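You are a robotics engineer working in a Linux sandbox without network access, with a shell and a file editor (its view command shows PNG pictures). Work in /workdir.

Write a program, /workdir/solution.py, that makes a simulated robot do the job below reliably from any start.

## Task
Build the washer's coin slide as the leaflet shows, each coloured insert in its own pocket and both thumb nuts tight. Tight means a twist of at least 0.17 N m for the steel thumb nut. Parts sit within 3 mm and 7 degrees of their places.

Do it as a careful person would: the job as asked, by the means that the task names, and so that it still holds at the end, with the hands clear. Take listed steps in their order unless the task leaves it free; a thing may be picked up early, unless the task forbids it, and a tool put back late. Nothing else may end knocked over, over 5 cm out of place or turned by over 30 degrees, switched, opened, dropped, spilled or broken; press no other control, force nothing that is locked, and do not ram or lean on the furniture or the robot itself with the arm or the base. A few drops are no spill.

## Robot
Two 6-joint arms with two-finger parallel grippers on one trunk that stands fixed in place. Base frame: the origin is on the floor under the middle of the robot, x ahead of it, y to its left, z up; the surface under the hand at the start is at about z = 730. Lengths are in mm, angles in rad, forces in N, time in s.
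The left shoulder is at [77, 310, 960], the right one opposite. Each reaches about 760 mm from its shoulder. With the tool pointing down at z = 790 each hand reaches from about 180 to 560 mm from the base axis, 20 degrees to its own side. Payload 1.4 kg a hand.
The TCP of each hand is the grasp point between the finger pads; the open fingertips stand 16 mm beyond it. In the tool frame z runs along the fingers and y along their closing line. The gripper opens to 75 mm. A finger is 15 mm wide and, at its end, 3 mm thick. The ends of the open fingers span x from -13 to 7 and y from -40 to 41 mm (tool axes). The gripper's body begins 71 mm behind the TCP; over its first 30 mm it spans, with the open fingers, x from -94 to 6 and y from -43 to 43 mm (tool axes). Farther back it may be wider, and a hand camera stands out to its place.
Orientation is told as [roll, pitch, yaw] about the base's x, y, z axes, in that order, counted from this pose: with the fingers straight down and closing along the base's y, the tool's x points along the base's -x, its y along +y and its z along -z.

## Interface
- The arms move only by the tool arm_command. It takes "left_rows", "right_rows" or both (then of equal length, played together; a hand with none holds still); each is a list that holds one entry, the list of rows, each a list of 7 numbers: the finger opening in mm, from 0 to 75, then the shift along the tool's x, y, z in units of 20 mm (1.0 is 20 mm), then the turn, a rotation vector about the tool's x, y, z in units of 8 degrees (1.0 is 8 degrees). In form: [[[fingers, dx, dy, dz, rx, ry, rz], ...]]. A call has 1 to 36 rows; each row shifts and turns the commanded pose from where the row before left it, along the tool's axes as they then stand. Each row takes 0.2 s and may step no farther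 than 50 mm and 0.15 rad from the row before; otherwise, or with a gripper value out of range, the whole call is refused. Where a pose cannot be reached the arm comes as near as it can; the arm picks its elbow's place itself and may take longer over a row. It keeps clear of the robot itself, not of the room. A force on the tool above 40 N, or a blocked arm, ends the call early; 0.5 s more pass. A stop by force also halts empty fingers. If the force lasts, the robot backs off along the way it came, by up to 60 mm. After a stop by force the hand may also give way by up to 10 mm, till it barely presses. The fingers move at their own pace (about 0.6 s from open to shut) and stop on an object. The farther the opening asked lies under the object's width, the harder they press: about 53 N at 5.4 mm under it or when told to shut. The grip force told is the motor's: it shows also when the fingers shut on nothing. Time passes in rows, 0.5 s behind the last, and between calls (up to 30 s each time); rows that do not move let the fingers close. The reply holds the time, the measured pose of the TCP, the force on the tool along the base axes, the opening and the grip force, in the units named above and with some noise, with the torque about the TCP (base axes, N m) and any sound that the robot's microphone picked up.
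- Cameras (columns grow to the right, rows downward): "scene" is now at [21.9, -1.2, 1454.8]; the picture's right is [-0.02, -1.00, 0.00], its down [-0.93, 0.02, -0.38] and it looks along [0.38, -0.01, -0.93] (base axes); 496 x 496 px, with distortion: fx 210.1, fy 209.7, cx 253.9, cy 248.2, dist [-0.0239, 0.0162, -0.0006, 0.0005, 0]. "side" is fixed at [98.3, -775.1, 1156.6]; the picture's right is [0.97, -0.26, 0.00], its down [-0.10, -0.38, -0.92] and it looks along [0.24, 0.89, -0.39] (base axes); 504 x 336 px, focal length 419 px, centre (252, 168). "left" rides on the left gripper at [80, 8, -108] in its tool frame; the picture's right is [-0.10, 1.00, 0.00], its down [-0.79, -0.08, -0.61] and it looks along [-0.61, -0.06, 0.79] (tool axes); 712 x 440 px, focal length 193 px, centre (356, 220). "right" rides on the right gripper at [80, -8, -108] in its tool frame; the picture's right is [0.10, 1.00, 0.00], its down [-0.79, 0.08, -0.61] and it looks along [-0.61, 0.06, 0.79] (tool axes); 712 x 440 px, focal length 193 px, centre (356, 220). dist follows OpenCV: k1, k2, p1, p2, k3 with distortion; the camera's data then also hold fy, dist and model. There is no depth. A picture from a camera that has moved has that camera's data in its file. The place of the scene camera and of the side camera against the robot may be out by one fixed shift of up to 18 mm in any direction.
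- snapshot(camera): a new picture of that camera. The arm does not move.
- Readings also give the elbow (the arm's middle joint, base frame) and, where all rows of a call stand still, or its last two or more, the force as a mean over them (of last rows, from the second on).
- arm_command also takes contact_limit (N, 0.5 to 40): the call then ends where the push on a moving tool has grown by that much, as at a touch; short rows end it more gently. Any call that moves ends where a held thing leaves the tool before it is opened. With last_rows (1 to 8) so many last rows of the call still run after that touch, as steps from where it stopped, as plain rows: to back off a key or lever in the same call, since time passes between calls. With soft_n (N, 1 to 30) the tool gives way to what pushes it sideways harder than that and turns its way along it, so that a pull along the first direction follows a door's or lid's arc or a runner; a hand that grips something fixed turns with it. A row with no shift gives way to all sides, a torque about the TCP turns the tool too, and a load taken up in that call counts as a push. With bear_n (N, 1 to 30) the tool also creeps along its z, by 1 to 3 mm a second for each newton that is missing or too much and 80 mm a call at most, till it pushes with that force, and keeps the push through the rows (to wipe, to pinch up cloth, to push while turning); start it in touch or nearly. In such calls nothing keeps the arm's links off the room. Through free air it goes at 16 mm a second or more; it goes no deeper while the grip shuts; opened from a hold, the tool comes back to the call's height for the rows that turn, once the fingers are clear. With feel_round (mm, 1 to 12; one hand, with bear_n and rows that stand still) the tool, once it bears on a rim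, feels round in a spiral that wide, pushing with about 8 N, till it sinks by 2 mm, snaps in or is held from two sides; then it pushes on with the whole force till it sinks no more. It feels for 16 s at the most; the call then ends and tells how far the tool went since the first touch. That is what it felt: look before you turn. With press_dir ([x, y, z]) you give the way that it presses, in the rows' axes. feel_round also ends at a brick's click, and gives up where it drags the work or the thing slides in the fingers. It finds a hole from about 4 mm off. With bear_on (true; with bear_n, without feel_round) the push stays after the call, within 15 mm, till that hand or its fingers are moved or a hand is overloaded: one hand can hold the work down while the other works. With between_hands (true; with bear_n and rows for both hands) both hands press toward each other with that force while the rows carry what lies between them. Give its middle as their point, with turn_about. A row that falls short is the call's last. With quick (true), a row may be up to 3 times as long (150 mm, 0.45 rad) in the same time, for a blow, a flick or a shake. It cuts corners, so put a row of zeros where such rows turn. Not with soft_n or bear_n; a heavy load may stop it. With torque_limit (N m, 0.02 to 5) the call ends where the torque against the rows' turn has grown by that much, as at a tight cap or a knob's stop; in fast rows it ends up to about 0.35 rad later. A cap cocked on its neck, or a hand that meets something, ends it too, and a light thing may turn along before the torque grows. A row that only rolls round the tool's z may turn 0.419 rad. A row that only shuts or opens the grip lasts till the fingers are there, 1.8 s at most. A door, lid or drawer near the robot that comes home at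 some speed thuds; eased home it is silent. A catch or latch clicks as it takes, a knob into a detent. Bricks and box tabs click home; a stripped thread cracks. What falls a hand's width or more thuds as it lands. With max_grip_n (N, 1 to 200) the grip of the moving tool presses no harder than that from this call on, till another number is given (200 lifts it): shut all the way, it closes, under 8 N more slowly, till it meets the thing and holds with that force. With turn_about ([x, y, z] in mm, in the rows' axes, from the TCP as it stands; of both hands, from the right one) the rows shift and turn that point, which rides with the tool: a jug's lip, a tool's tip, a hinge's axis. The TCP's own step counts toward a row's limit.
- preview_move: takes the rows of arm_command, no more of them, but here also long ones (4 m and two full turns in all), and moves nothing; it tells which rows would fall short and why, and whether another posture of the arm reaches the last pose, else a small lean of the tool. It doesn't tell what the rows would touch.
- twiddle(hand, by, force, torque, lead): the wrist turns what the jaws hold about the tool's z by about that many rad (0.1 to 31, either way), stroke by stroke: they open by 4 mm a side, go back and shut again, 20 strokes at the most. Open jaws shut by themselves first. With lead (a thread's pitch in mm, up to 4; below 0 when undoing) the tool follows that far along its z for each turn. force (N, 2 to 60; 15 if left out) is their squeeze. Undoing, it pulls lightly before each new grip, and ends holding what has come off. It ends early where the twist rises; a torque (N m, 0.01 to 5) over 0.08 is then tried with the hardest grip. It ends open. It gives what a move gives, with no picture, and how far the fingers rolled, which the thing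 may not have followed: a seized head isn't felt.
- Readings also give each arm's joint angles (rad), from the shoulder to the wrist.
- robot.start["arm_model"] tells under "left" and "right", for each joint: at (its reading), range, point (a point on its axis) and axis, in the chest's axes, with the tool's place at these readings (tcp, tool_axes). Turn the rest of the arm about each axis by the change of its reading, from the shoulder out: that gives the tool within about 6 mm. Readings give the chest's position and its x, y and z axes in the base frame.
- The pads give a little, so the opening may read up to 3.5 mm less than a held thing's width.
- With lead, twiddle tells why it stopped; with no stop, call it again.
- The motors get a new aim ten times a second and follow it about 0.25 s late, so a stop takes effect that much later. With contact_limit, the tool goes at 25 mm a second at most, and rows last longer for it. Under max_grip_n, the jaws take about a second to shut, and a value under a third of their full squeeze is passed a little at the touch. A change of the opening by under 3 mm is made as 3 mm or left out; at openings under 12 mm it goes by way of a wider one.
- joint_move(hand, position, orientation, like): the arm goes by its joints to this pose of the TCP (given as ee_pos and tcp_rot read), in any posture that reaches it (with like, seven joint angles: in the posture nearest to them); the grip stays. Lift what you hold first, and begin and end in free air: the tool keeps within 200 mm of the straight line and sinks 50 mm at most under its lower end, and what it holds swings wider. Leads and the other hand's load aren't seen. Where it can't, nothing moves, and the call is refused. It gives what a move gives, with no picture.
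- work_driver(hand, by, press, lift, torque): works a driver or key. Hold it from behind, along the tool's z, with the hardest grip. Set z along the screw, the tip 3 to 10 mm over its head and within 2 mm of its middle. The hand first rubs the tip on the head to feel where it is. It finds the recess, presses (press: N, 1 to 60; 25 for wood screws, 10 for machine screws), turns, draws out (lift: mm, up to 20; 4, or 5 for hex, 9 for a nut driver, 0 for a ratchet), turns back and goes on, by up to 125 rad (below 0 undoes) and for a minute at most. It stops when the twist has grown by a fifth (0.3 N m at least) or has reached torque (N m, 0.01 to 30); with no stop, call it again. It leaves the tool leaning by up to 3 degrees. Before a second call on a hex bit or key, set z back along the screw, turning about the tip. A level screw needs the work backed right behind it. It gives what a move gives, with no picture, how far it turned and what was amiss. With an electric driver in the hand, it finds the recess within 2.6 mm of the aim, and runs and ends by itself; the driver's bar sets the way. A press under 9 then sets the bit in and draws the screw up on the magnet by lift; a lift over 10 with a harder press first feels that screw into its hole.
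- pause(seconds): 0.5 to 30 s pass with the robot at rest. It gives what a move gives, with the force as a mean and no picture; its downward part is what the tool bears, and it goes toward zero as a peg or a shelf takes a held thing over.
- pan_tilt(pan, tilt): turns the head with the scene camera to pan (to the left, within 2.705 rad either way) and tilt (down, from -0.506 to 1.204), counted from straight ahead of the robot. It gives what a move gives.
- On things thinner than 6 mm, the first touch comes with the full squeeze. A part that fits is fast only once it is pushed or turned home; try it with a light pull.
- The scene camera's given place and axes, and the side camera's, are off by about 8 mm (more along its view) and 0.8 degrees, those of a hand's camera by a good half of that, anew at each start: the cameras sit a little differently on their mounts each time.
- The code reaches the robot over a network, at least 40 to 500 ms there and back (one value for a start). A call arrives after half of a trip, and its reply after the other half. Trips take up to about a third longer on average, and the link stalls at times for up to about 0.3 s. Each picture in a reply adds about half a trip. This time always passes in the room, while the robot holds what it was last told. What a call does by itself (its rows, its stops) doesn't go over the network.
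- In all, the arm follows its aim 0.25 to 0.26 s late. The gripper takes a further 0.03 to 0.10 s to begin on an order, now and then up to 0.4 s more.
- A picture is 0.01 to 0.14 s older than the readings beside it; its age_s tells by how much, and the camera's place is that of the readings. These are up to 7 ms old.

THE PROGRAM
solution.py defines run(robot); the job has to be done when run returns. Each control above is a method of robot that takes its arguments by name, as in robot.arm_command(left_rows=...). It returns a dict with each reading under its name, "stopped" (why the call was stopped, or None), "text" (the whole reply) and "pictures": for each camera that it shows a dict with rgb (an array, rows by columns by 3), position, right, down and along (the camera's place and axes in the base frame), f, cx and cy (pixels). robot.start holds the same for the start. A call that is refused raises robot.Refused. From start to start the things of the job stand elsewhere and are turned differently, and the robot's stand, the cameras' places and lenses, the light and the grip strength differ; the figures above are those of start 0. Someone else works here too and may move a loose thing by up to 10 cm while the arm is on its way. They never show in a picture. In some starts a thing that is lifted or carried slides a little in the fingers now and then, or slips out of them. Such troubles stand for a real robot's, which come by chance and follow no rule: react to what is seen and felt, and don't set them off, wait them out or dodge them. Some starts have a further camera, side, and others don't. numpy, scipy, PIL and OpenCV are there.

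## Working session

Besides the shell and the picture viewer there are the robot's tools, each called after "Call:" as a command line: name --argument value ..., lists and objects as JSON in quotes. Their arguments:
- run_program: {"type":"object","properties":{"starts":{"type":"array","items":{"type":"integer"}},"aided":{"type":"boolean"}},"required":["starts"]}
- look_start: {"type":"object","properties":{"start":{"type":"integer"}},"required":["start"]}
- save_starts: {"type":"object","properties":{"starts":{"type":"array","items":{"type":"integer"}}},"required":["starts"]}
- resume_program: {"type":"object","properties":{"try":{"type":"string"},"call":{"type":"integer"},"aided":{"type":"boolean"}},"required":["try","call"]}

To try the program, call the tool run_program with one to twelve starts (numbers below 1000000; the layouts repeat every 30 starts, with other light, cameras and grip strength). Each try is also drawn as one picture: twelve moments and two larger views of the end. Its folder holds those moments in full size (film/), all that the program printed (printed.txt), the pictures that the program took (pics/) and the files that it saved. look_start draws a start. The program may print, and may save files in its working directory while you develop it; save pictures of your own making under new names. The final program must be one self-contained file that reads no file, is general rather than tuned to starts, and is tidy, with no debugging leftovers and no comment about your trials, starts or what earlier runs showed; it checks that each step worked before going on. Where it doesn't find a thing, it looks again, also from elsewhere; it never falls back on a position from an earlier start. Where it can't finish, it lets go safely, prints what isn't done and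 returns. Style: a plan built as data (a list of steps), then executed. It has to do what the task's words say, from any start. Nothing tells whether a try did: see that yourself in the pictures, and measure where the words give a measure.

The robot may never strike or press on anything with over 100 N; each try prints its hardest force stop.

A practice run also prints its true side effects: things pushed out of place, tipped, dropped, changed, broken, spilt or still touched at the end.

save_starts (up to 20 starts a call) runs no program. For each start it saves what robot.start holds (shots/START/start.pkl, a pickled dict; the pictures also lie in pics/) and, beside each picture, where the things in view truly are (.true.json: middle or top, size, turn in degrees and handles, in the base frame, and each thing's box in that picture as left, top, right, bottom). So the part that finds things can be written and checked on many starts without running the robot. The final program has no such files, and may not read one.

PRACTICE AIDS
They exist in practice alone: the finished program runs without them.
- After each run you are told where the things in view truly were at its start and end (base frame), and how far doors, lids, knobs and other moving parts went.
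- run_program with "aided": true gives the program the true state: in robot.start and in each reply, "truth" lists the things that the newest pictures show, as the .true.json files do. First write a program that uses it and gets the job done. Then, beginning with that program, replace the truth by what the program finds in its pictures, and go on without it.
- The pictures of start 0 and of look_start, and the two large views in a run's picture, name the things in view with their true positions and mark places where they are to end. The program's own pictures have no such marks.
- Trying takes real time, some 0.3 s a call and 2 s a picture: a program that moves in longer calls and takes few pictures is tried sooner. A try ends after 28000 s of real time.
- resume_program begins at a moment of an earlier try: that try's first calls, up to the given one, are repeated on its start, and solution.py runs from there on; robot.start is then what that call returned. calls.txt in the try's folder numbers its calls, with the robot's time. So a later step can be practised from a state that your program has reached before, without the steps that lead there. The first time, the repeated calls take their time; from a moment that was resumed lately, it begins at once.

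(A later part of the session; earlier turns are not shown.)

```bash
cd /workdir; awk '$1>=120 && $1<=215' runs/030_start4/notes.txt | grep -v -E " (hold|hover) " | cut -c1-200; echo; awk '$1>=1100' runs/030_start4/notes.txt | grep -v -E " (hold|hover) " | cut -c1-200
```

```text
121   track 0.30 0.28 [-0.2 -0.0 -0.1|0.0 -0.1 -0.0]
123   track 0.32 0.33 [0.7 -0.0 0.0|0.0 -0.0 -0.0]
125   track 0.27 0.28 [-0.0 0.0 -0.1|-0.0 0.0 -0.0]
125 down [1.3 -0.8 -0.4|-0.4 -0.3 0.1] [-1.59 1.01 0.00] [0.00 0.00 0.00]
127   track 0.35 0.35 [-0.1 0.0 -0.1|0.0 0.0 0.0]
129   track 0.37 0.38 [0.2 -0.0 -0.0|0.0 -0.0 -0.0]
131   track 0.28 0.29 [0.5 -0.0 0.0|0.0 -0.0 0.0]
131 down [1.4 0.3 -0.8|-0.2 -0.3 0.3] [-2.19 1.36 0.00] [1.05 0.76 0.00]
133   track 0.32 0.33 [-0.0 -0.0 -0.1|0.0 0.0 -0.0]
135   track 0.31 0.31 [-0.2 -0.0 -0.1|0.0 -0.0 0.0]
135 down [0.7 0.5 0.0|-0.4 -0.2 0.5] [-2.33 1.55 0.00] [-0.40 1.24 0.00]
137   track 0.34 0.35 [0.2 -0.0 -0.0|0.0 -0.0 -0.0]
141   track 0.33 0.30 [-0.7 -0.0 -0.1|0.0 0.0 -0.0]
143   track 0.34 0.35 [0.6 0.0 0.0|-0.0 -0.0 0.0]
143 down [-0.4 -0.6 0.7|-0.5 0.2 0.1] [-2.50 1.88 -0.00] [-1.30 0.00 0.00]
145   track 0.33 0.30 [-0.5 -0.0 -0.1|0.0 -0.0 -0.0]
147   track 0.34 0.33 [-0.4 0.0 -0.1|-0.0 -0.1 0.0]
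147 down [0.6 -1.2 0.7|-0.7 -0.1 0.2] [-2.50 2.14 -0.00] [-0.40 -1.24 0.00]
149   track 0.26 0.26 [0.4 0.0 -0.0|0.0 -0.0 -0.0]
153   track 0.32 0.32 [0.1 -0.0 -0.1|0.0 -0.0 0.0]
155   track 0.26 0.27 [0.3 -0.0 -0.0|0.0 -0.0 0.0]
155 down [1.8 -0.2 -1.3|-0.5 -0.5 0.5] [-2.50 2.12 -0.00] [1.05 -0.76 0.00]
157   track 0.34 0.34 [0.1 0.0 -0.1|0.0 0.0 0.0]
160   track 0.37 0.38 [0.9 0.0 0.1|-0.0 -0.1 -0.0]
162   track 0.33 0.33 [0.6 0.0 0.0|0.0 -0.0 0.0]
162 down [2.5 0.7 -2.1|-0.3 -0.7 0.7] [-2.50 1.87 0.00] [1.99 1.15 0.00]
164   track 0.27 0.27 [-1.4 -0.0 -0.2|0.0 0.1 0.0]
168   track 0.33 0.33 [-0.1 -0.0 -0.0|0.0 0.0 0.0]
172   track 0.35 0.36 [0.3 -0.0 -0.0|0.0 -0.0 -0.0]
174   track 0.26 0.25 [-0.8 -0.0 -0.2|-0.0 0.0 -0.0]
174 down [1.6 1.4 -0.7|-0.0 -0.4 0.6] [-2.50 2.10 0.00] [0.00 2.30 0.00]
176   track 0.43 0.43 [-0.3 -0.0 -0.1|0.0 -0.0 -0.0]
180   track 0.34 0.35 [0.7 0.0 0.0|-0.0 -0.0 -0.0]
184   track 0.37 0.37 [-0.1 -0.0 -0.1|0.0 -0.0 -0.0]
186   track 0.29 0.29 [0.2 -0.0 -0.0|0.0 -0.0 -0.0]
186 down [-0.6 0.9 0.6|0.1 0.2 -0.0] [-2.50 2.50 0.00] [-1.99 1.15 0.00]
188   track 0.37 0.38 [0.5 -0.0 0.0|0.0 -0.0 -0.0]
192   track 0.35 0.36 [-0.2 0.0 -0.1|0.0 0.0 0.0]
194   track 0.36 0.37 [0.3 -0.0 0.0|0.0 -0.0 0.0]
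194 down [-1.0 -0.9 0.7|-0.3 0.4 -0.3] [-2.50 2.50 -0.00] [-1.99 -1.15 0.00]
196   track 0.35 0.36 [0.3 -0.0 0.0|0.0 -0.0 -0.0]
198   track 0.27 0.28 [-0.3 0.0 -0.1|-0.0 0.0 -0.0]
198 down [0.9 -2.1 0.7|-0.7 -0.1 -0.2] [-2.50 2.38 -0.00] [-0.00 -2.30 0.00]
200   track 0.27 0.28 [0.7 0.0 0.1|0.0 -0.0 -0.0]
203   track 0.37 0.38 [0.5 0.0 0.0|0.0 -0.0 0.0]
205   track 0.33 0.34 [0.6 0.0 0.1|0.0 -0.1 0.0]
205 down [2.4 -0.3 -1.9|-0.7 -0.6 0.7] [-2.50 2.28 -0.00] [1.99 -1.15 0.00]
205 MISHAP the guide roller did not go in
206 REST 0.90 [-69 239 9]
208   track 0.51 0.52 [0.0 0.1 0.7|-0.0 -0.0 -0.0]
208 arrive [-1.6 2.1 -3.8|0.5 -0.1 -0.4]
210   track 0.48 0.51 [-0.0 0.1 1.0|-0.0 0.0 -0.0]
213   track 0.47 0.50 [0.0 0.1 1.1|-0.0 0.0 -0.0]
215   track 0.49 0.51 [-0.0 0.1 1.0|-0.0 -0.0 -0.0]
215 down [2.1 -1.5 -0.0|-0.3 -0.6 0.1] [-0.30 0.01 0.00] [0.00 0.00 0.00]

1103 TIME thumb nut 5874 176 2283
1113 inspect price plate 0.44 0.63 lead 1.89 [-0.10 -0.19 0.09] [-0.00 0.00 1.00] [-0.00 0.00 1.00] #388(0.76) #389(0.71) #390(0.81) #391(0.79) T[0 -1 -0.1] tilt0
1113 MOVE price plate left [-122 -290 21] True True 1.29 5.00 [-0.79 0.00 -0.61] [-0.79 0.00 -0.61]
1117   track 0.46 0.47 [-0.0 -0.4 0.1|-0.4 0.0 0.1]
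1117 refit price plate 0.46 [-0.02 -0.15 0.06] #392(0.75) T[0 -1 -0.2] tilt0
1117 over [3.6 2.0 1.4|-0.2 -0.1 0.5]
1120   track 0.38 0.32 [-0.2 -1.2 0.1|-0.0 0.3 -0.0]
1120 refit price plate 0.38 [-0.03 -0.22 0.00] #393(0.71) T[0 -1 -0.2] tilt0
1120 at [0.6 -0.8 -0.4|-0.1 0.1 -0.1]
1121 width 4.00 5.00 32.90
1122 closed 0.39 [-0.00 -0.32 0.14] [0.00 0.00 0.00] #394(0.73) T[-0 -1 -0.2] tilt0
1123 lifted [-0.7 -0.5 -2.7|-0.1 0.1 -0.1]
1125   track 0.35 0.36 [0.0 -0.5 0.3|-0.8 -0.0 0.1]
1125 arrive [-1.0 -1.0 -1.6|0.1 0.6 0.5]
1127   track 0.30 0.29 [-0.0 -0.2 0.3|-0.4 -0.0 0.1]
1131   track 0.30 0.32 [0.0 -0.7 0.2|-0.2 -0.0 0.1]
1133   track 0.28 0.28 [0.0 -0.6 0.2|-0.3 -0.0 0.1]
1135   track 0.29 0.29 [-0.0 0.2 0.0|0.0 -0.0 0.1]
1135 down [5.0 -0.5 -0.8|0.2 -0.9 0.2] [-0.27 0.12 0.00] [0.00 0.00 0.00]
1137   track 0.31 0.32 [0.0 -0.7 0.3|-0.6 -0.0 0.1]
1141   track 0.33 0.35 [0.0 -0.4 0.3|-0.2 -0.0 0.1]
1145   track 0.35 0.36 [0.1 -0.6 0.3|-0.0 -0.1 0.1]
1149   track 0.30 0.31 [0.0 -0.7 0.5|-0.5 -0.0 0.1]
1151   track 0.41 0.40 [0.0 -0.4 0.0|-0.4 -0.0 0.1]
1151 down [0.8 -0.3 -3.1|0.2 -0.4 -0.9] [-2.50 0.33 0.00] [0.00 0.00 0.00]
1153   track 0.32 0.34 [0.1 -0.8 0.0|-0.5 -0.0 0.1]
1153 down [-0.2 -0.3 -2.8|0.2 0.0 -1.0] [-2.50 0.33 0.00] [0.00 0.00 0.00]
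1155   track 0.32 0.32 [-0.0 -0.6 0.5|-0.7 0.0 0.1]
1159   track 0.33 0.33 [0.0 -0.6 -0.0|-0.2 -0.0 0.1]
1163   track 0.35 0.35 [0.0 -0.6 0.0|-0.6 -0.0 0.1]
1167   track 0.35 0.36 [0.1 -0.6 0.0|-0.7 -0.0 0.1]
1171   track 0.32 0.33 [0.1 -0.9 0.0|-1.1 -0.1 0.1]
1176   track 0.35 0.37 [0.0 -0.8 0.0|-0.4 -0.0 0.1]
1176 down [0.4 -0.1 -1.4|0.3 -0.4 -1.6] [-2.40 0.45 0.00] [0.00 0.00 0.00]
1178   track 0.28 0.30 [0.1 -0.9 -0.0|-1.1 -0.1 0.1]
1182   track 0.31 0.33 [0.1 -0.9 -0.0|-0.6 -0.0 0.0]
1184   track 0.33 0.35 [0.1 -0.9 0.0|-0.5 -0.0 0.1]
1184 down [0.4 -0.2 -1.0|0.7 -0.4 -1.4] [-2.50 0.51 0.00] [1.05 0.76 0.00]
1186   track 0.27 0.32 [0.1 -1.3 0.6|-1.2 -0.1 0.1]
1190   track 0.31 0.33 [0.1 -1.1 0.0|-1.3 -0.0 0.1]
1194   track 0.32 0.34 [0.1 -1.1 -0.0|-1.2 -0.0 0.1]
1198   track 0.31 0.34 [0.0 -1.0 -0.0|-1.1 -0.0 0.1]
1202   track 0.32 0.33 [0.1 -1.0 0.0|-1.3 -0.0 0.1]
1207   track 0.39 0.40 [0.0 -0.6 -0.0|-0.6 -0.0 0.1]
1207 down [-0.9 0.3 5.3|1.1 0.0 -0.8] [-2.19 0.92 0.00] [-0.40 1.24 0.00]
1209   track 0.28 0.30 [0.0 -1.1 0.6|-0.5 -0.0 0.1]
1213   track 0.30 0.31 [0.1 -0.8 0.2|-0.2 -0.1 0.1]
1217   track 0.32 0.34 [0.1 -1.0 0.2|-0.7 -0.0 0.1]
1221   track 0.32 0.33 [0.1 -0.9 0.0|0.0 -0.1 0.1]
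1223   track 0.31 0.35 [0.1 -0.9 0.0|-1.2 -0.0 0.1]
1223 down [-2.7 0.2 -0.8|0.7 0.5 -0.9] [-1.96 1.32 -0.00] [-1.30 0.00 0.00]
1225   track 0.31 0.32 [0.1 -1.0 0.1|-0.3 -0.1 0.1]
1228   track 0.31 0.33 [0.1 -0.4 -0.6|-1.6 -0.0 0.1]
1230   track 0.30 0.31 [0.0 -0.8 -0.0|-0.4 -0.0 0.1]
1230 down [-0.0 -0.6 -6.9|0.5 0.5 -0.5] [-1.35 1.22 0.00] [-0.40 -1.24 0.00]
1232   track 0.36 0.37 [0.0 -0.7 -0.0|-0.1 -0.0 0.0]
1232 down [0.1 -0.4 -6.8|0.5 0.6 -0.8] [-1.35 1.22 0.00] [-0.40 -1.24 0.00]
1234   track 0.38 0.38 [0.0 -0.6 0.0|-0.1 -0.0 0.0]
1234 seated [-2.5 0.2 -2.8|0.3 0.8 0.1]
1237   track 0.43 0.40 [0.8 -0.4 -0.1|-0.6 0.0 0.6]
1237 refit price plate 0.43 [0.71 -0.09 -0.05] #431(0.48) T[2 -2 -0.4] tilt0
1237 placed [0.7 -0.1 -0.1|-0.4 0.2 0.4]
1237 TIME price plate 6540 194 2507
1243   track 0.49 0.49 [0.4 -0.1 0.0|0.3 0.2 0.5]
1243 refit chute cover 0.49 [0.38 -0.06 0.05] #433(0.64) #434(0.68) #435(0.67) T[2 -2 -0.5] tilt0
1243   track 0.56 0.57 [0.7 0.1 0.2|0.5 -1.4 -0.1]
1243 refit price plate 0.56 [0.35 -0.02 0.21] #433(0.64) #434(0.68) #435(0.67) T[2 -2 -0.6] tilt0
1243   track 0.38 0.40 [0.8 0.1 -1.0|0.2 0.3 1.8]
1243 refit thumb nut 0.38 [0.57 0.15 -0.65] #433(0.64) #434(0.68) #435(0.67)
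1243   track 0.45 0.46 [0.1 0.3 -1.0|-0.3 -1.2 -0.3]
1243 refit thumb nut 0.45 [0.13 0.09 -0.92] #433(0.64) #434(0.68) #435(0.67)
```

```bash
cd /workdir; awk '$1>=81 && $1<=127' runs/030_start4/notes.txt | cut -c1-220; echo; grep -E "MOVE|placed|TIME|MISHAP|REST" runs/030_start4/notes.txt | cut -c1-170
```

```text
81   track 0.00 0.00 [-0.0 0.0 -0.0|0.0 0.0 0.0]
81 refit guide roller 0.00 [0.00 0.00 0.00] #39(0.47) T[2 -2 -0.0] tilt0
81 MISHAP the guide roller is not there
91 inspect guide roller 0.50 0.57 lead 91.38 [0.36 -0.31 -0.02] [0.00 -0.00 1.00] [0.01 -0.00 1.00] #41(0.64) #42(0.65) #43(0.56) #44(0.60) T[1 -2 -0.0] tilt0
91 MOVE guide roller left [108 -14 9] True True 4.94 18.00 [-0.80 0.00 -0.60] [-0.79 0.00 -0.61]
94   track 0.50 0.52 [0.4 -0.6 0.2|0.7 0.1 0.3]
94 refit guide roller 0.50 [0.48 -0.67 0.19] #45(0.55) T[1 -1 -0.2] tilt0
94 over [-3.4 -1.6 -1.2|1.4 0.4 -1.2]
97   track 0.52 0.52 [0.1 -0.4 -0.1|0.2 -0.3 -2.2]
97 refit guide roller 0.52 [-0.08 -0.26 -0.02] #46(0.50) T[1 -1 -0.2] tilt0
97 at [-1.2 1.0 -1.8|0.1 0.3 0.5]
100   track 0.44 0.46 [0.1 -0.5 -0.2|0.9 -0.3 1.7]
100 refit guide roller 0.44 [0.03 -0.14 -0.05] #47(0.42) T[1 -1 -0.1] tilt0
100 at [0.6 -0.4 0.5|-0.2 -0.5 0.2]
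101 width 16.80 18.00 30.70
102 closed 0.56 [0.12 0.00 0.05] [0.00 0.00 -0.00] #48(0.46) T[0 -1 -0.2] tilt0
103 lifted [-0.7 0.4 -6.7|0.0 0.3 -0.1]
105   track 0.51 0.56 [0.9 0.0 0.2|0.0 -0.0 0.0]
105 hold 0.51 #49(0.55) T[-1 -2 0.1] tilt1
105 arrive [-2.2 -0.3 -1.8|0.4 0.6 -1.7]
107   track 0.28 0.29 [0.5 -0.0 -0.0|-0.0 -0.1 0.0]
107 hold 0.28 #50(0.57) T[-1 -2 -0.2] tilt1
107 hover [-0.5 0.5 -2.2|0.3 0.2 0.1]
110   track 0.27 0.27 [-0.2 0.0 -0.1|0.0 0.0 0.0]
110 hold 0.27 #51(0.56) T[-1 -2 -0.2] tilt0
110 hover [0.4 -0.4 1.7|-0.1 -0.2 0.2]
112   track 0.28 0.29 [0.1 -0.0 -0.1|0.0 0.0 -0.0]
112 hold 0.28 #52(0.55) T[-1 -2 0.5] tilt1
112 down [1.5 -1.0 -0.5|-0.3 -0.4 -0.2] [-0.26 0.14 0.00] [0.00 0.00 0.00]
114   track 0.31 0.32 [0.5 -0.0 -0.0|0.0 -0.0 -0.0]
114 hold 0.31 #53(0.56) T[-1 -2 0.4] tilt0
114 hover [0.7 -0.6 0.4|-0.3 -0.4 0.2]
117   track 0.34 0.35 [0.1 0.0 -0.1|-0.0 0.0 -0.0]
117 hold 0.34 #54(0.57) T[-1 -2 0.4] tilt0
117 hover [-0.5 0.3 -0.6|0.1 -0.1 0.1]
119   track 0.27 0.27 [0.1 0.0 -0.1|0.0 0.0 -0.0]
119 hold 0.27 #55(0.54) T[-1 -2 0.4] tilt1
119 down [1.4 -1.0 -0.4|-0.4 -0.3 -0.0] [-0.95 0.58 0.00] [0.00 0.00 0.00]
121   track 0.30 0.28 [-0.2 -0.0 -0.1|0.0 -0.1 -0.0]
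121 hold 0.30 #56(0.56) T[-1 -2 0.6] tilt1
121 hover [1.5 -1.0 1.6|-0.4 -0.8 -0.0]
123   track 0.32 0.33 [0.7 -0.0 0.0|0.0 -0.0 -0.0]
123 hold 0.32 #57(0.58) T[-1 -2 0.3] tilt0
123 hover [0.0 -0.1 0.3|-0.1 -0.4 0.0]
125   track 0.27 0.28 [-0.0 0.0 -0.1|-0.0 0.0 -0.0]
125 hold 0.27 #58(0.55) T[-1 -2 0.4] tilt1
125 down [1.3 -0.8 -0.4|-0.4 -0.3 0.1] [-1.59 1.01 0.00] [0.00 0.00 0.00]
127   track 0.35 0.35 [-0.1 0.0 -0.1|0.0 0.0 0.0]
127 hold 0.35 #59(0.57) T[-1 -2 0.8] tilt1
127 hover [1.6 -0.9 -0.2|-0.5 -0.7 -0.3]

54 MOVE guide roller left [-94 -12 9] True True 1.14 18.00 [-0.50 0.00 -0.87] [-0.50 -0.00 -0.87]
78 placed [0.2 -0.4 -0.2|-0.0 0.3 0.0]
78 TIME guide roller 344 51 186
78 MOVE guide roller left [107 -14 9] True True 4.55 18.00 [-0.79 0.00 -0.61] [-0.79 0.00 -0.61]
81 MISHAP the guide roller is not there
91 MOVE guide roller left [108 -14 9] True True 4.94 18.00 [-0.80 0.00 -0.60] [-0.79 0.00 -0.61]
205 MISHAP the guide roller did not go in
206 REST 0.90 [-69 239 9]
218 placed [1.4 -1.2 0.4|0.1 0.0 -0.1]
226 MOVE guide roller left [-58 190 9] True True 2.15 18.00 [-0.79 0.00 -0.61] [-0.79 0.00 -0.61]
418 placed [0.5 0.1 -0.4|0.1 -0.6 -0.0]
418 TIME guide roller 1572 81 716
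418 MOVE guide roller left [6 289 9] True True 0.55 18.00 [0.13 0.00 -0.99] [0.13 -0.00 -0.99]
450 placed [-0.3 -0.2 0.5|0.5 -0.1 0.0]
450 TIME guide roller 1679 84 771
450 MOVE guide roller left [-66 246 9] True True 2.43 18.00 [0.61 0.00 -0.79] [-0.79 0.00 -0.61]
473 placed [0.3 -0.3 -0.3|-0.0 -0.4 0.0]
473 TIME guide roller 1764 86 807
473 MOVE coin carrier right [-155 -30 24] True True 0.37 13.20 [-0.38 -0.00 -0.92] [-0.38 -0.00 -0.92]
504 placed [-0.4 0.0 -0.9|0.0 -0.2 0.0]
504 TIME coin carrier 1883 89 857
504 MOVE ratchet bar left [-229 21 11] True True 2.04 51.00 [-0.50 0.00 -0.87] [-0.50 0.00 -0.87]
531 placed [0.1 -0.8 0.9|0.1 0.3 0.2]
531 TIME ratchet bar 1991 92 906
531 MOVE return spring left [121 275 5] True True 4.42 15.00 [-0.55 -0.00 -0.84] [-0.79 -0.00 -0.61]
561 placed [0.0 0.0 0.0|0.0 0.0 0.0]
569 TIME return spring 2152 118 988
569 MOVE return spring left [91 204 7] True True 3.02 15.00 [-0.37 0.26 -0.89] [-0.38 -0.00 -0.92]
651 placed [0.6 -0.3 0.7|-0.1 -0.0 0.4]
659 TIME return spring 2472 128 1126
659 MOVE black insert right [-98 18 14] True True 1.14 26.00 [-0.61 0.00 -0.79] [-0.61 0.00 -0.79]
690 placed [0.6 -0.3 1.1|0.2 0.0 0.1]
690 TIME black insert 2576 130 1179
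690 MOVE yellow insert right [-211 -287 13] True True 0.95 26.00 [-0.50 -0.00 -0.87] [-0.50 0.00 -0.87]
714 placed [-0.2 -0.1 0.0|-0.1 0.1 0.0]
714 TIME yellow insert 2656 133 1212
714 MOVE blue insert right [-229 -241 13] True True 1.89 26.00 [-0.50 -0.00 -0.87] [-0.50 0.00 -0.87]
741 placed [-0.3 0.3 -0.2|-0.2 -0.3 -0.3]
741 TIME blue insert 2728 135 1251
741 MOVE green insert right [-73 -339 14] True True 0.88 26.00 [-0.50 -0.00 -0.86] [-0.50 0.00 -0.87]
783 placed [-0.3 0.5 -0.1|0.1 0.2 0.2]
783 TIME green insert 2845 138 1308
783 MOVE yellow insert right [-149 -292 13] True True 1.07 26.00 [-0.61 0.00 -0.79] [-0.61 0.00 -0.79]
811 placed [0.0 -0.6 -0.0|0.2 -0.0 0.2]
811 TIME yellow insert 2919 140 1346
819 MOVE black insert right [99 -382 -6] False True 8.95 27.00 [-0.50 0.00 -0.87] [-0.50 0.00 -0.87]
839 placed [-0.2 0.5 0.1|-0.0 0.0 0.1]
848 MOVE black insert right [-103 -108 4] True True 2.25 26.00 [0.50 0.00 -0.86] [-0.87 0.00 -0.50]
872 placed [-0.3 0.1 0.5|0.2 0.7 0.1]
880 TIME black insert 3142 153 1477
887 MOVE chute cover left [-163 388 8] True True 1.63 16.00 [-0.56 -0.02 -0.83] [-0.61 0.00 -0.79]
916 placed [-0.0 0.6 0.2|-0.1 -0.2 -0.1]
916 TIME chute cover 3296 160 1555
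916 MOVE thumb nut right [-220 -350 11] True True 1.35 24.60 [-0.71 0.00 -0.71] [-0.71 -0.00 -0.71]
940 placed [-0.0 -0.4 0.1|0.7 -0.0 -0.0]
1023 TIME thumb nut 4764 170 1967
1023 MOVE thumb nut right [102 -193 11] True True 1.20 24.60 [-0.61 0.00 -0.79] [-0.61 0.00 -0.79]
1045 placed [0.1 -0.3 -0.6|0.0 -0.4 0.0]
1103 TIME thumb nut 5874 176 2283
1113 MOVE price plate left [-122 -290 21] True True 1.29 5.00 [-0.79 0.00 -0.61] [-0.79 0.00 -0.61]
1237 placed [0.7 -0.1 -0.1|-0.4 0.2 0.4]
1237 TIME price plate 6540 194 2507
```

```bash
cd /workdir; cat tiles.py; grep -E "refit guide roller" runs/030_start4/notes.txt | tail -6 | cut -c1-200; cat src/e_arm.py
```

```text
import sys,pickle,cv2,numpy as np
# tiles.py RUN first last [words]
d=pickle.load(open(f'/workdir/runs/{sys.argv[1]}/log.pkl','rb'));a,b=map(int,sys.argv[2:4]);w=sys.argv[4:]
ims=[cv2.imdecode(im,1) for n,k,im in d['tiles'] if a<=n<=b and (not w or k in w)][:40];n=8
g=np.zeros((200*((len(ims)+n-1)//n),200*min(n,len(ims)),3),'u1')
for k,i in enumerate(ims): g[k//n*200:k//n*200+200,k%n*200:k%n*200+200]=i
cv2.imwrite('/workdir/v/a.png',g)
457 refit guide roller 0.45 [0.13 0.00 0.03] #168(0.67) T[4 -2 0.1] tilt90
473 refit guide roller 0.42 [0.26 -0.34 -0.29] #175(0.62) T[2 -2 0.3] tilt0
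887 refit guide roller 0.45 [0.50 0.20 0.14] #340(0.56) #341(0.62) #342(0.60) T[2 -2 0.1] tilt0
887 refit guide roller 0.41 [0.11 0.06 0.36] #340(0.56) #341(0.62) #342(0.60) T[2 -2 0.0] tilt0
887 refit guide roller 0.49 [-0.10 -0.14 0.08] #340(0.56) #341(0.62) #342(0.60) T[2 -2 0.2] tilt0
887 refit guide roller 0.52 [0.03 0.45 -0.46] #340(0.56) #341(0.62) #342(0.60) T[2 -1 -0.1] tilt0


# ---------------------------------------------------------------- what the readings mean

LINK_WEIGHTS = np.array([11.8, 9.8, 4.4, 3.9, 7.4])
NO_LOAD = 0.0, np.zeros(3)


def weight_torques(hand, q, load):
    """The torques (N m) on the joints from the arm's own weight, and from a load (N, point on the tool)."""
    T, points, axes = chain(hand, q)
    centres = np.vstack([(points[1:4] + points[2:5]) / 2, apply(T, [[-44, 0, -146], [-40, 0, -90], load[1]])])
    levers = np.triu((np.cross(centres - points[:, None], -UP) * axes[:, None]).sum(2), -1) / 1000
    return levers[:, :5] @ LINK_WEIGHTS, levers[:, 5] * load[0]


class Calibration:
    """Where an arm's tool and camera truly are in the work frame, learnt from the camera's pictures.

    Its errors are: a twist of the arm's foot, a twist of the camera's mount, and for each joint
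    an offset and a sag under torque. A stance is the joint angles and the torques on them."""

    SPREAD = np.r_[[20] * 3, [0.03] * 3, 5, 4, 6, [0.008] * 3, [0.05] * 6, [0.001, 0.002, 0.003, 0.01, 0.01, 0.01]]
    SLOP = np.diag(np.r_[[0.35] * 3, [0.0012] * 3] ** 2)
    HEADING_SLOP = 0.0015
    FINGER_SLOP = np.diag(np.r_[[1.0] * 3, [0.003] * 3] ** 2)

    def __init__(self, hand, board, fingers=(np.zeros(6), np.zeros((6, 6)))):
        self.hand, self.board = hand, board
        self.sightings = {}
        self.fingers = fingers[0], np.linalg.solve(np.eye(6) + fingers[1] @ self.FINGER_SLOP, fingers[1])
        self.adopt(0 * self.SPREAD)
        self.solve()

    def adopt(self, errors):
        self.errors, self.offsets = errors, errors[12:18]
        self.foot = apply(inv(self.board), [60.0, 300.0 * SIDE[self.hand], 960.0])
        self.base, self.local = nudged(inv(self.board), errors[:6], self.foot), HOME
        self.mount = nudged(CAMERA_MOUNT[self.hand], errors[6:12], CAMERA_MOUNT[self.hand][:3, 3])

    def stance(self, q, load):
        return q, sum(weight_torques(self.hand, q, load))

    def tool(self, stance):
        return self.local @ self.base @ forward(self.hand, stance[0] + self.offsets + self.errors[18:] * stance[1])

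    def camera(self, stance):
        """The camera's pose, and how it twists with each of the errors."""
        q, torques = stance
        T, points, axes = chain(self.hand, q + self.offsets + self.errors[18:] * torques)
        T, points, axes = self.base @ T, apply(self.base, points), axes @ self.base[:3, :3].T
        camera = T @ self.mount
        foot = np.eye(6)
        foot[:3, 3:] = np.cross(np.eye(3), camera[:3, 3] - self.foot - self.errors[:3]).T
        joints = np.vstack([np.cross(axes, camera[:3, 3] - points).T, axes.T])
        return camera, np.hstack([foot, np.kron(np.eye(2), T[:3, :3]), joints, joints * torques])

    def expect(self, stance):
        """The camera's pose and its covariance."""
        camera, J = self.camera(stance)
        return camera, J @ self.covariance @ J.T + 2 * self.slop(J)

    def slop(self, J):
        return self.SLOP + np.outer(J[:, 12], J[:, 12]) * self.HEADING_SLOP ** 2

    def trust(self, picture):
        """For as long as the arm stays near, its tool is taken to be where this picture shows it."""
        self.local = picture.pose @ inv(self.camera(picture.stance)[0])

    def learn(self, picture, H, b):
        """Takes in where a picture shows the camera to be: H and b are the normal equations at that pose."""
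        soften = np.linalg.inv(np.eye(6) + H @ self.slop(self.camera(picture.stance)[1]))
        self.sightings[picture.number] = picture.stance, picture.pose, soften @ H, soften @ b
        self.solve()

    def solve(self):
        for _ in range(3):
            H = np.diag(self.SPREAD ** -2)
            b = -H @ self.errors
            H[6:12, 6:12] += self.fingers[1]
            b[6:12] += self.fingers[1] @ (self.fingers[0] - self.errors[6:12])
            for stance, seen, own_H, own_b in self.sightings.values():
                camera, J = self.camera(stance)
                miss = twist_between(camera, seen, seen[:3, 3])
                trust = 1 / (1 + miss @ own_H @ miss / 30) if len(self.sightings) > 4 and _ else 1
                H += trust * J.T @ own_H @ J
                b += trust * J.T @ (own_b - own_H @ miss)
            self.covariance = np.linalg.inv(H)
            self.adopt(self.errors + self.covariance @ b)

    def reach(self, poses):
        """Rough joint readings for tool poses, and the room that they leave to the joints' limits."""
        return inverse(self.hand, inv(self.local @ self.base) @ poses, self.offsets)

    def aim(self, T, load):
        q, torques = self.stance(self.reach(T)[0], load)
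        return q - self.errors[18:] * torques


# ---------------------------------------------------------------- moving an arm
# Friction stops each joint short of its command, by a lag that grows with the torque that the joint bears.

IDLE_LAGS = np.array([[-11, -8, -8, -12, -13, -13], [10, 4, 4, 13, 13, 12]]) / 1000
LOAD_LAGS = np.array([[0, -2.6, -2.2, -5.5, -18, 0], [0, 1.9, 1.6, 4.5, 16, 0]]) / 1000
PLAY = np.array([3.4, 1.5, 0.8, 1.0, 2.0, 1.3]) / 1000
STEP_NOISE = np.array([1.7, 3.0, 7.0, 3.5, 2.0, 2.0]) / 1000
STIFFNESS = np.array([80.0, 80.0, 80.0, 5.0, 5.0, 5.0])
LATE_ROWS = np.array([0.0, 0.0, 0.0, 1.1, 1.1, 1.1])
READING_WEIGHTS = np.r_[[0.15] * 3, [0.0007] * 3] ** -2
BODY_MARGIN = 11.0
JOINT_SETS = np.array(list(product((0, 1), repeat=6)))[1:]
TRACE = []


class Arm:
    """Moves one arm in the work frame."""

    def __init__(self, robot, hand):
        self.robot, self.hand = robot, hand
        self.model = Calibration(hand, pose([480, 0, BOARD_HEIGHT]))
        self.opening, self.load, self.held = FULL_OPENING, NO_LOAD, None
        self.wood, self.failures, self.told_mounts = np.zeros(3), [], []
        self.extra_lags, self.usual_fit = np.zeros((2, 6)), 0.6
        self.command, self.diverted, self.q = None, False, np.full(6, 9.0)
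        self.read(robot.start)

    def read(self, reply):
        self.reply, self.width = reply, reply[self.hand + "_gripper_width"]
        q = np.array(reply[self.hand + "_joint angles"])[[0, 1, 3, 4, 5, 6]]
        turn = Rotation.from_euler("xyz", reply[self.hand + "_tcp_rot"]).as_matrix() @ TOOL_DOWN
        self.refine(q, pose(reply[self.hand + "_ee_pos"], turn))

    def refine(self, q, told):
        """Works out the joint angles from their readings, a reading of the tool's pose and the motors' play."""
        J = jacobian(self.hand, q)
        miss, weighted = twist_between(told, forward(self.hand, q), told[:3, 3]), J.T * READING_WEIGHTS
        self.reading = q + np.linalg.solve(weighted @ J + READING_WEIGHTS[-1] * np.eye(6), weighted @ miss)
        lean = np.zeros(6)
        if self.command is not None:
            back, forth = self.lags(q)
            lean = np.clip((2 * (self.command - self.reading) - back - forth) / (forth - back), -1.2, 1.2)
            lean[0] = math.tanh(3 * lean[0])
        heading, self.q = self.q[0], self.reading - PLAY * lean
        if abs(self.reading[0] - heading) < PLAY[0] + 0.0004:
            self.q[0] = heading

    def lags(self, q):
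        """The lag of each joint, going backward and forward."""
        own, borne = weight_torques(self.hand, q, self.load)
        return IDLE_LAGS + LOAD_LAGS * np.abs(own + borne) - borne / STIFFNESS + self.extra_lags

    def stance(self):
        return self.model.stance(self.q, self.load)

    def tool(self):
        return self.model.tool(self.stance())

    def recommand(self):
        """Gives the arm a fresh command where it stands, so that the command is known again."""
        self.extra_lags -= self.extra_lags.mean(0)
        self.command = self.allowed(self.q + self.lags(self.q).mean(0))
        T = forward(self.hand, self.command)
        angles = Rotation.from_matrix(T[:3, :3] @ TOOL_DOWN).as_euler("xyz")
        try:
            self.read(self.robot.joint_move(hand=self.hand, position=T[:3, 3].tolist(), orientation=angles.tolist(),
                                            like=np.insert(self.command, 2, 0).tolist()))
        except self.robot.Refused:
            self.command = self.reading

    def allowed(self, q):
        """A command near q that the robot will follow: within the joints' limits and clear of its own body."""
        T, opening = forward(self.hand, q), max(self.opening, self.width)
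        if meets_body(self.hand, T[None], opening, BODY_MARGIN)[0]:
            ways_out = np.array([pose(size * way) @ T for size in range(2, 42, 2) for way in (np.eye(3)[0], UP)])
            q = inverse(self.hand, ways_out[meets_body(self.hand, ways_out, opening, BODY_MARGIN).argmin()])[0]
        return np.clip(q, JOINT_LOW + 0.005, JOINT_HIGH - 0.005)

    def span(self, a, b):
        """The length of a step between joint angles, in rows of the greatest size."""
        speed = jacobian(self.hand, (a + b) / 2) @ (b - a)
        return max(np.linalg.norm(speed[:3]) / 48, np.linalg.norm(speed[3:]) / 0.143, np.abs(b - a).max() / 0.25)

    def send(self, commands, grip=None, **options):
        """Plays a list of joint commands, after a change of grip if one is given; tells whether all of them ran."""
        rows, last = [], self.command
        if grip is not None:
            rows, self.opening = [[grip] + [0] * 6], grip
        for q in map(self.allowed, commands):
            poses = forward(self.hand, np.linspace(last, q, int(self.span(last, q)) + 2))
            for step in (inv(a) @ b for a, b in zip(poses, poses[1:])):
                rows.append(np.r_[self.opening, step[:3, 3] / 20, rotvec(step[:3, :3]) / (8 * DEG)].round(6).tolist())
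            last = q
        self.command, self.diverted = last, not np.allclose(last, commands[-1])
        for first in range(0, len(rows), 36):
            reply = self.robot.arm_command(**{self.hand + "_rows": [rows[first:first + 36]]}, **options)
            if reply["stopped"] or any("out of reach" in key for key in reply):
                self.command = None
                break
        width = self.width
        self.read(reply)
        if self.held and self.width < width - 2:
            raise Mishap("the %s slipped" % self.held.kind.name)
        return self.command is not None

    def follow(self, way, pace, rest=2, **options):
        """Leads the joints along a way, by about pace mm a row; joints that stay are left slack."""
        if self.command is None:
            self.recommand()
        way = np.vstack([self.q, way])
        lengths = np.cumsum([0] + [48 * self.span(a, b) + 1e-6 for a, b in zip(way, way[1:])])
        count = int(lengths[-1] / pace) + 2
        count += 2 * (pace > 12)
        speeds = np.minimum(np.minimum(np.arange(count) + 1, (np.arange(count)[::-1] + 1) ** 2 * min(1, 9 / pace)), 2.4)
        path = np.array([np.interp(np.cumsum(speeds) / speeds.sum() * lengths[-1], lengths, x) for x in way.T]).T
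        commands, sense, reached = [], np.zeros(6), self.q
        for q, step in zip(path, np.diff(np.vstack([self.q, path]), axis=0)):
            moving = np.abs(q - reached) > 0.0006
            sense, reached = np.where(moving, np.sign(q - reached), sense), np.where(moving, q, reached)
            back, forth = self.lags(q)
            held = q + (back + forth) / 2 + sense * (forth - back) / 2
            commands.append(held + LATE_ROWS * step)
        return self.send(commands + [held] * rest, **options)

    def learn_lags(self, start, end):
        """Takes in how far the joints stopped from the end of a gentle move in free air."""
        asked = np.sign(end - start) * (np.abs(end - start) > 0.001) * (not self.diverted)
        surprise = np.clip(end - self.q, -0.012, 0.012) * (asked != 0)
        surprise = np.where(np.abs(self.q - start) > 0.0012, surprise, surprise + 0.002 * asked)
        self.extra_lags = np.clip(self.extra_lags + surprise * (0.35 + 0.15 * asked * [[-1], [1]]), -0.025, 0.025)

    def line(self, goal, pace=8.0, free=True):
        """Moves the tool straight to a pose."""
        start, q = self.tool(), self.q
        twist = twist_between(goal, start, start[:3, 3])
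        way = [self.model.aim(nudged(start, s * twist, start[:3, 3]), self.load) for s in np.arange(1, 7) / 6]
        done = self.follow(way, pace)
        if done and free:
            self.learn_lags(q, way[-1])
        return done

    def miss(self, goal, point):
        """The twist from the tool to the goal, about a point given in the tool's axes."""
        T = self.tool()
        return twist_between(goal, T, apply(T, point))

    def nudge(self, goal, point, tolerances, free=True, pace=3.5):
        """A short, fine move of a point on the tool, made with those joints that add the least noise."""
        T, start = self.tool(), self.q
        J = np.kron(np.eye(2), self.model.base[:3, :3]) @ jacobian(self.hand, self.q + self.model.offsets)
        J[:3] += np.cross(J[3:].T, T[:3, :3] @ point).T
        J, miss = J / tolerances[:, None], self.miss(goal, point) / tolerances
        A = J * JOINT_SETS[:, None]
        steps = np.linalg.solve(A.swapaxes(1, 2) @ A + 30 * np.eye(6), (miss @ A)[..., None])[..., 0]
        costs = ((steps @ J.T - miss) ** 2).sum(1) + 0.7 * ((A * STEP_NOISE) ** 2).sum((1, 2))
        end = start + steps[costs.argmin()]
        done = self.follow([end], pace, 3)
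        if done and free:
            self.learn_lags(start, end)
        return done

    def settle(self, goal, point, tolerances, tries=6):
        """Nudges till the point is within the tolerances (x, y, z and three turns) of its place."""
        for left in range(tries, -1, -1):
            TRACE.append(self.miss(goal, point))
            if np.abs(self.miss(goal, point) / tolerances).max() < 1:
                return True
            if not left or not self.nudge(goal, point, tolerances):
                return False

    def travel(self, goal, terrain, clearance=15.0):
        """Goes to a tool pose by the joints, rising over whatever is in the way."""
        self.model.local = HOME
        start, end = self.model.reach(np.array([self.tool(), goal]))[0]
        way = np.linspace(start, end, int(2.5 * self.span(start, end)) + 3)
        poses = self.model.base @ forward(self.hand, way + self.model.offsets)
        needed = poses[:, 2, 3] + terrain.depth(poses, self.points(), 2) + clearance
        level = np.linspace(poses[0, 2, 3], poses[-1, 2, 3], len(poses))
        needed = np.max([np.pad(needed, 2, "edge")[k:k + len(poses)] for k in range(5)] + [level], 0)
        poses[:, 2, 3] = np.minimum(np.maximum.accumulate(needed), np.maximum.accumulate(needed[::-1])[::-1])
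        return self.follow([self.model.aim(T, self.load) for T in list(poses) + [goal]], 36.0)

    def swing(self, goal, centre, angle, pace, **options):
        """Turns the tool about an upright axis, by about the angle, so that it ends at the goal."""
        start = nudged(goal, np.r_[0, 0, 0, -angle * UP], centre)
        offset = twist_between(self.tool(), start, centre)
        way = [nudged(nudged(start, (1 - s) * offset, centre), np.r_[0, 0, 0, s * angle * UP], centre)
               for s in np.linspace(0, 1, int(abs(angle) / 0.1) + 2)[1:]]
        return self.follow([self.model.aim(T, self.load) for T in way], pace, **options)

    def snapshot(self):
        """A picture of the hand's camera, posed as the readings suggest."""
        picture = Picture(self.robot.snapshot(camera=self.hand)["pictures"][self.hand])
        mount, origin = CAMERA_MOUNT[self.hand], np.zeros(3)
        self.told_mounts.append(twist_between(inv(forward(self.hand, self.reading)) @ picture.told, mount, origin))
        self.refine(self.reading, picture.told @ inv(nudged(mount, np.median(self.told_mounts, 0), origin)))
        picture.hand, picture.stance, picture.opening = self.hand, self.stance(), round(self.width)
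        picture.wood = self.wood
        return picture

    def grip(self, opening, **options):
        self.opening = opening
        self.read(self.robot.arm_command(**{self.hand + "_rows": [[[opening] + [0] * 6] * 2]}, **options))

    def carried(self):
        """The pose of the held part in the tool's axes."""
        return self.model.mount @ self.held.in_view

    def points(self):
        """Points over the gripper and what it holds, to be kept clear of things."""
        points = gripper_points(round(self.width if self.held else max(self.opening, self.width)), self.hand)
        if self.held:
            load = apply(self.carried(), self.held.kind.points)
            points = np.vstack([points, np.c_[load, np.zeros(len(load))]])
        return points
```

```bash
cd /workdir; awk '$1>=226 && $1<=418' runs/030_start4/notes.txt | grep -E " (hover|down|arrive|seated|SLID) " | cut -c1-120; python tiles.py 030_start4 50 89; cat runs/030_start4/printed.txt | cut -c1-300
```

```text
237 arrive [1.6 -1.1 4.0|-0.1 0.6 -1.1]
239 hover [2.5 1.1 2.5|0.0 -0.6 0.3]
242 hover [0.2 0.1 0.5|0.5 0.7 -1.0]
244 down [1.0 -0.1 -1.1|0.4 -0.4 0.1] [-0.26 0.14 0.00] [0.00 0.00 0.00]
246 hover [-0.6 0.1 -4.5|-0.3 0.3 -0.1]
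250 hover [-0.5 0.5 -1.8|0.1 0.3 -0.6]
252 down [0.7 0.1 -1.2|0.3 -0.2 0.7] [-0.72 0.20 0.00] [0.00 0.00 0.00]
254 hover [2.8 -2.1 1.6|-0.9 -1.0 -0.5]
258 hover [-0.6 0.2 -3.6|-0.5 -0.5 -0.6]
262 hover [-2.3 1.8 -2.4|-0.5 -0.4 -0.2]
266 hover [-1.2 1.3 -2.9|-0.6 -0.8 -0.8]
270 hover [-1.8 1.6 -3.0|-0.4 -0.8 -1.2]
275 down [3.7 -3.9 1.5|-0.1 0.5 1.7] [-1.02 0.16 0.00] [0.00 0.00 0.00]
277 hover [-3.8 2.6 -11.3|-0.6 -0.3 -2.0]
281 hover [-2.7 2.6 -3.6|-1.1 -1.0 -2.0]
285 hover [-0.5 0.9 -0.1|-1.9 -1.9 -1.9]
289 hover [-5.6 4.0 -8.9|-1.3 -1.1 -2.1]
293 hover [-3.5 3.2 -2.2|-2.0 -2.4 -2.1]
298 down [1.5 0.2 -1.0|1.5 1.4 2.7] [-2.50 1.93 -0.00] [1.05 0.76 0.00]
300 hover [-7.1 5.1 -24.2|-0.6 -0.4 -2.7]
304 hover [-0.3 1.2 0.1|-2.9 -3.1 -1.9]
308 hover [-6.0 4.7 -17.4|-2.2 -0.3 -2.5]
312 hover [0.5 3.0 2.6|-3.2 -1.7 -2.5]
316 hover [-1.7 -0.7 -2.1|-0.6 -2.5 -3.4]
321 down [2.4 -4.3 1.6|0.2 1.4 2.5] [-2.50 2.19 0.00] [-0.40 1.24 0.00]
323 hover [1.5 -1.0 -4.3|-1.9 -3.1 -2.7]
327 hover [2.4 -0.1 1.8|-1.9 -3.4 -2.5]
331 hover [-1.5 -0.2 2.1|-2.1 -2.1 -2.7]
335 hover [1.7 0.8 -0.4|-1.9 -2.8 -2.6]
339 hover [0.2 -1.0 -0.7|-2.3 -2.4 -2.6]
344 down [-2.2 1.0 1.6|1.9 1.8 3.0] [-2.50 2.50 -0.00] [-1.30 0.00 0.00]
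346 hover [1.9 -0.3 0.6|-2.0 -2.2 -2.1]
350 hover [0.2 -1.6 2.4|-1.8 -1.7 -2.4]
354 hover [0.1 0.4 -1.5|-1.0 -1.4 -2.4]
358 hover [0.9 1.0 -1.6|-1.3 -1.7 -2.5]
362 hover [0.9 -0.6 -2.0|-1.3 -1.2 -2.9]
367 down [0.9 1.1 -0.5|1.5 0.5 2.0] [-2.09 2.04 -0.00] [-0.40 -1.24 0.00]
369 hover [1.6 1.3 1.0|-1.3 -1.9 -1.8]
373 hover [-0.5 -0.2 3.1|-1.9 -1.4 -1.7]
377 hover [1.0 -2.8 2.0|-1.8 -1.3 -2.0]
381 hover [1.4 0.5 0.3|-0.8 -1.2 -2.4]
385 hover [0.8 -1.0 -0.1|-1.7 -1.5 -1.4]
390 down [1.6 -3.1 1.7|0.5 0.6 2.1] [-2.50 0.98 0.00] [1.05 -0.76 0.00]
392 hover [-0.5 -0.5 -6.2|-2.8 -0.7 -1.9]
396 hover [0.5 -0.1 -1.2|-2.5 -1.1 -2.5]
400 hover [0.3 0.2 -1.3|-2.3 -0.9 -2.7]
404 hover [-1.0 -1.8 0.9|-1.5 -1.8 -2.0]
408 hover [0.3 -0.7 1.8|-0.8 -1.8 -2.1]
413 down [0.8 1.2 -6.4|0.4 1.7 1.7] [-2.50 2.03 -0.00] [1.99 1.15 0.00]
415 seated [-1.1 2.9 -0.9|0.6 0.7 0.4]
STOP 318 arm_command stopped in row 5 (left hand): the force on the tool passed its limit at 40 N (the readings are from after the stop); the commanded pose is now the measured one []
STOP 1012 arm_command stopped in row 25 (left hand): the torque grew by the amount asked; the commanded pose is now the measured one []
STOP 1092 arm_command stopped in row 34 (left hand): the torque grew by the amount asked; the commanded pose is now the measured one []
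The coin slide is built and both nuts are tight.
cpu 197 real 6563 mishaps ['81 MISHAP the guide roller is not there', '205 MISHAP the guide roller did not go in']
```

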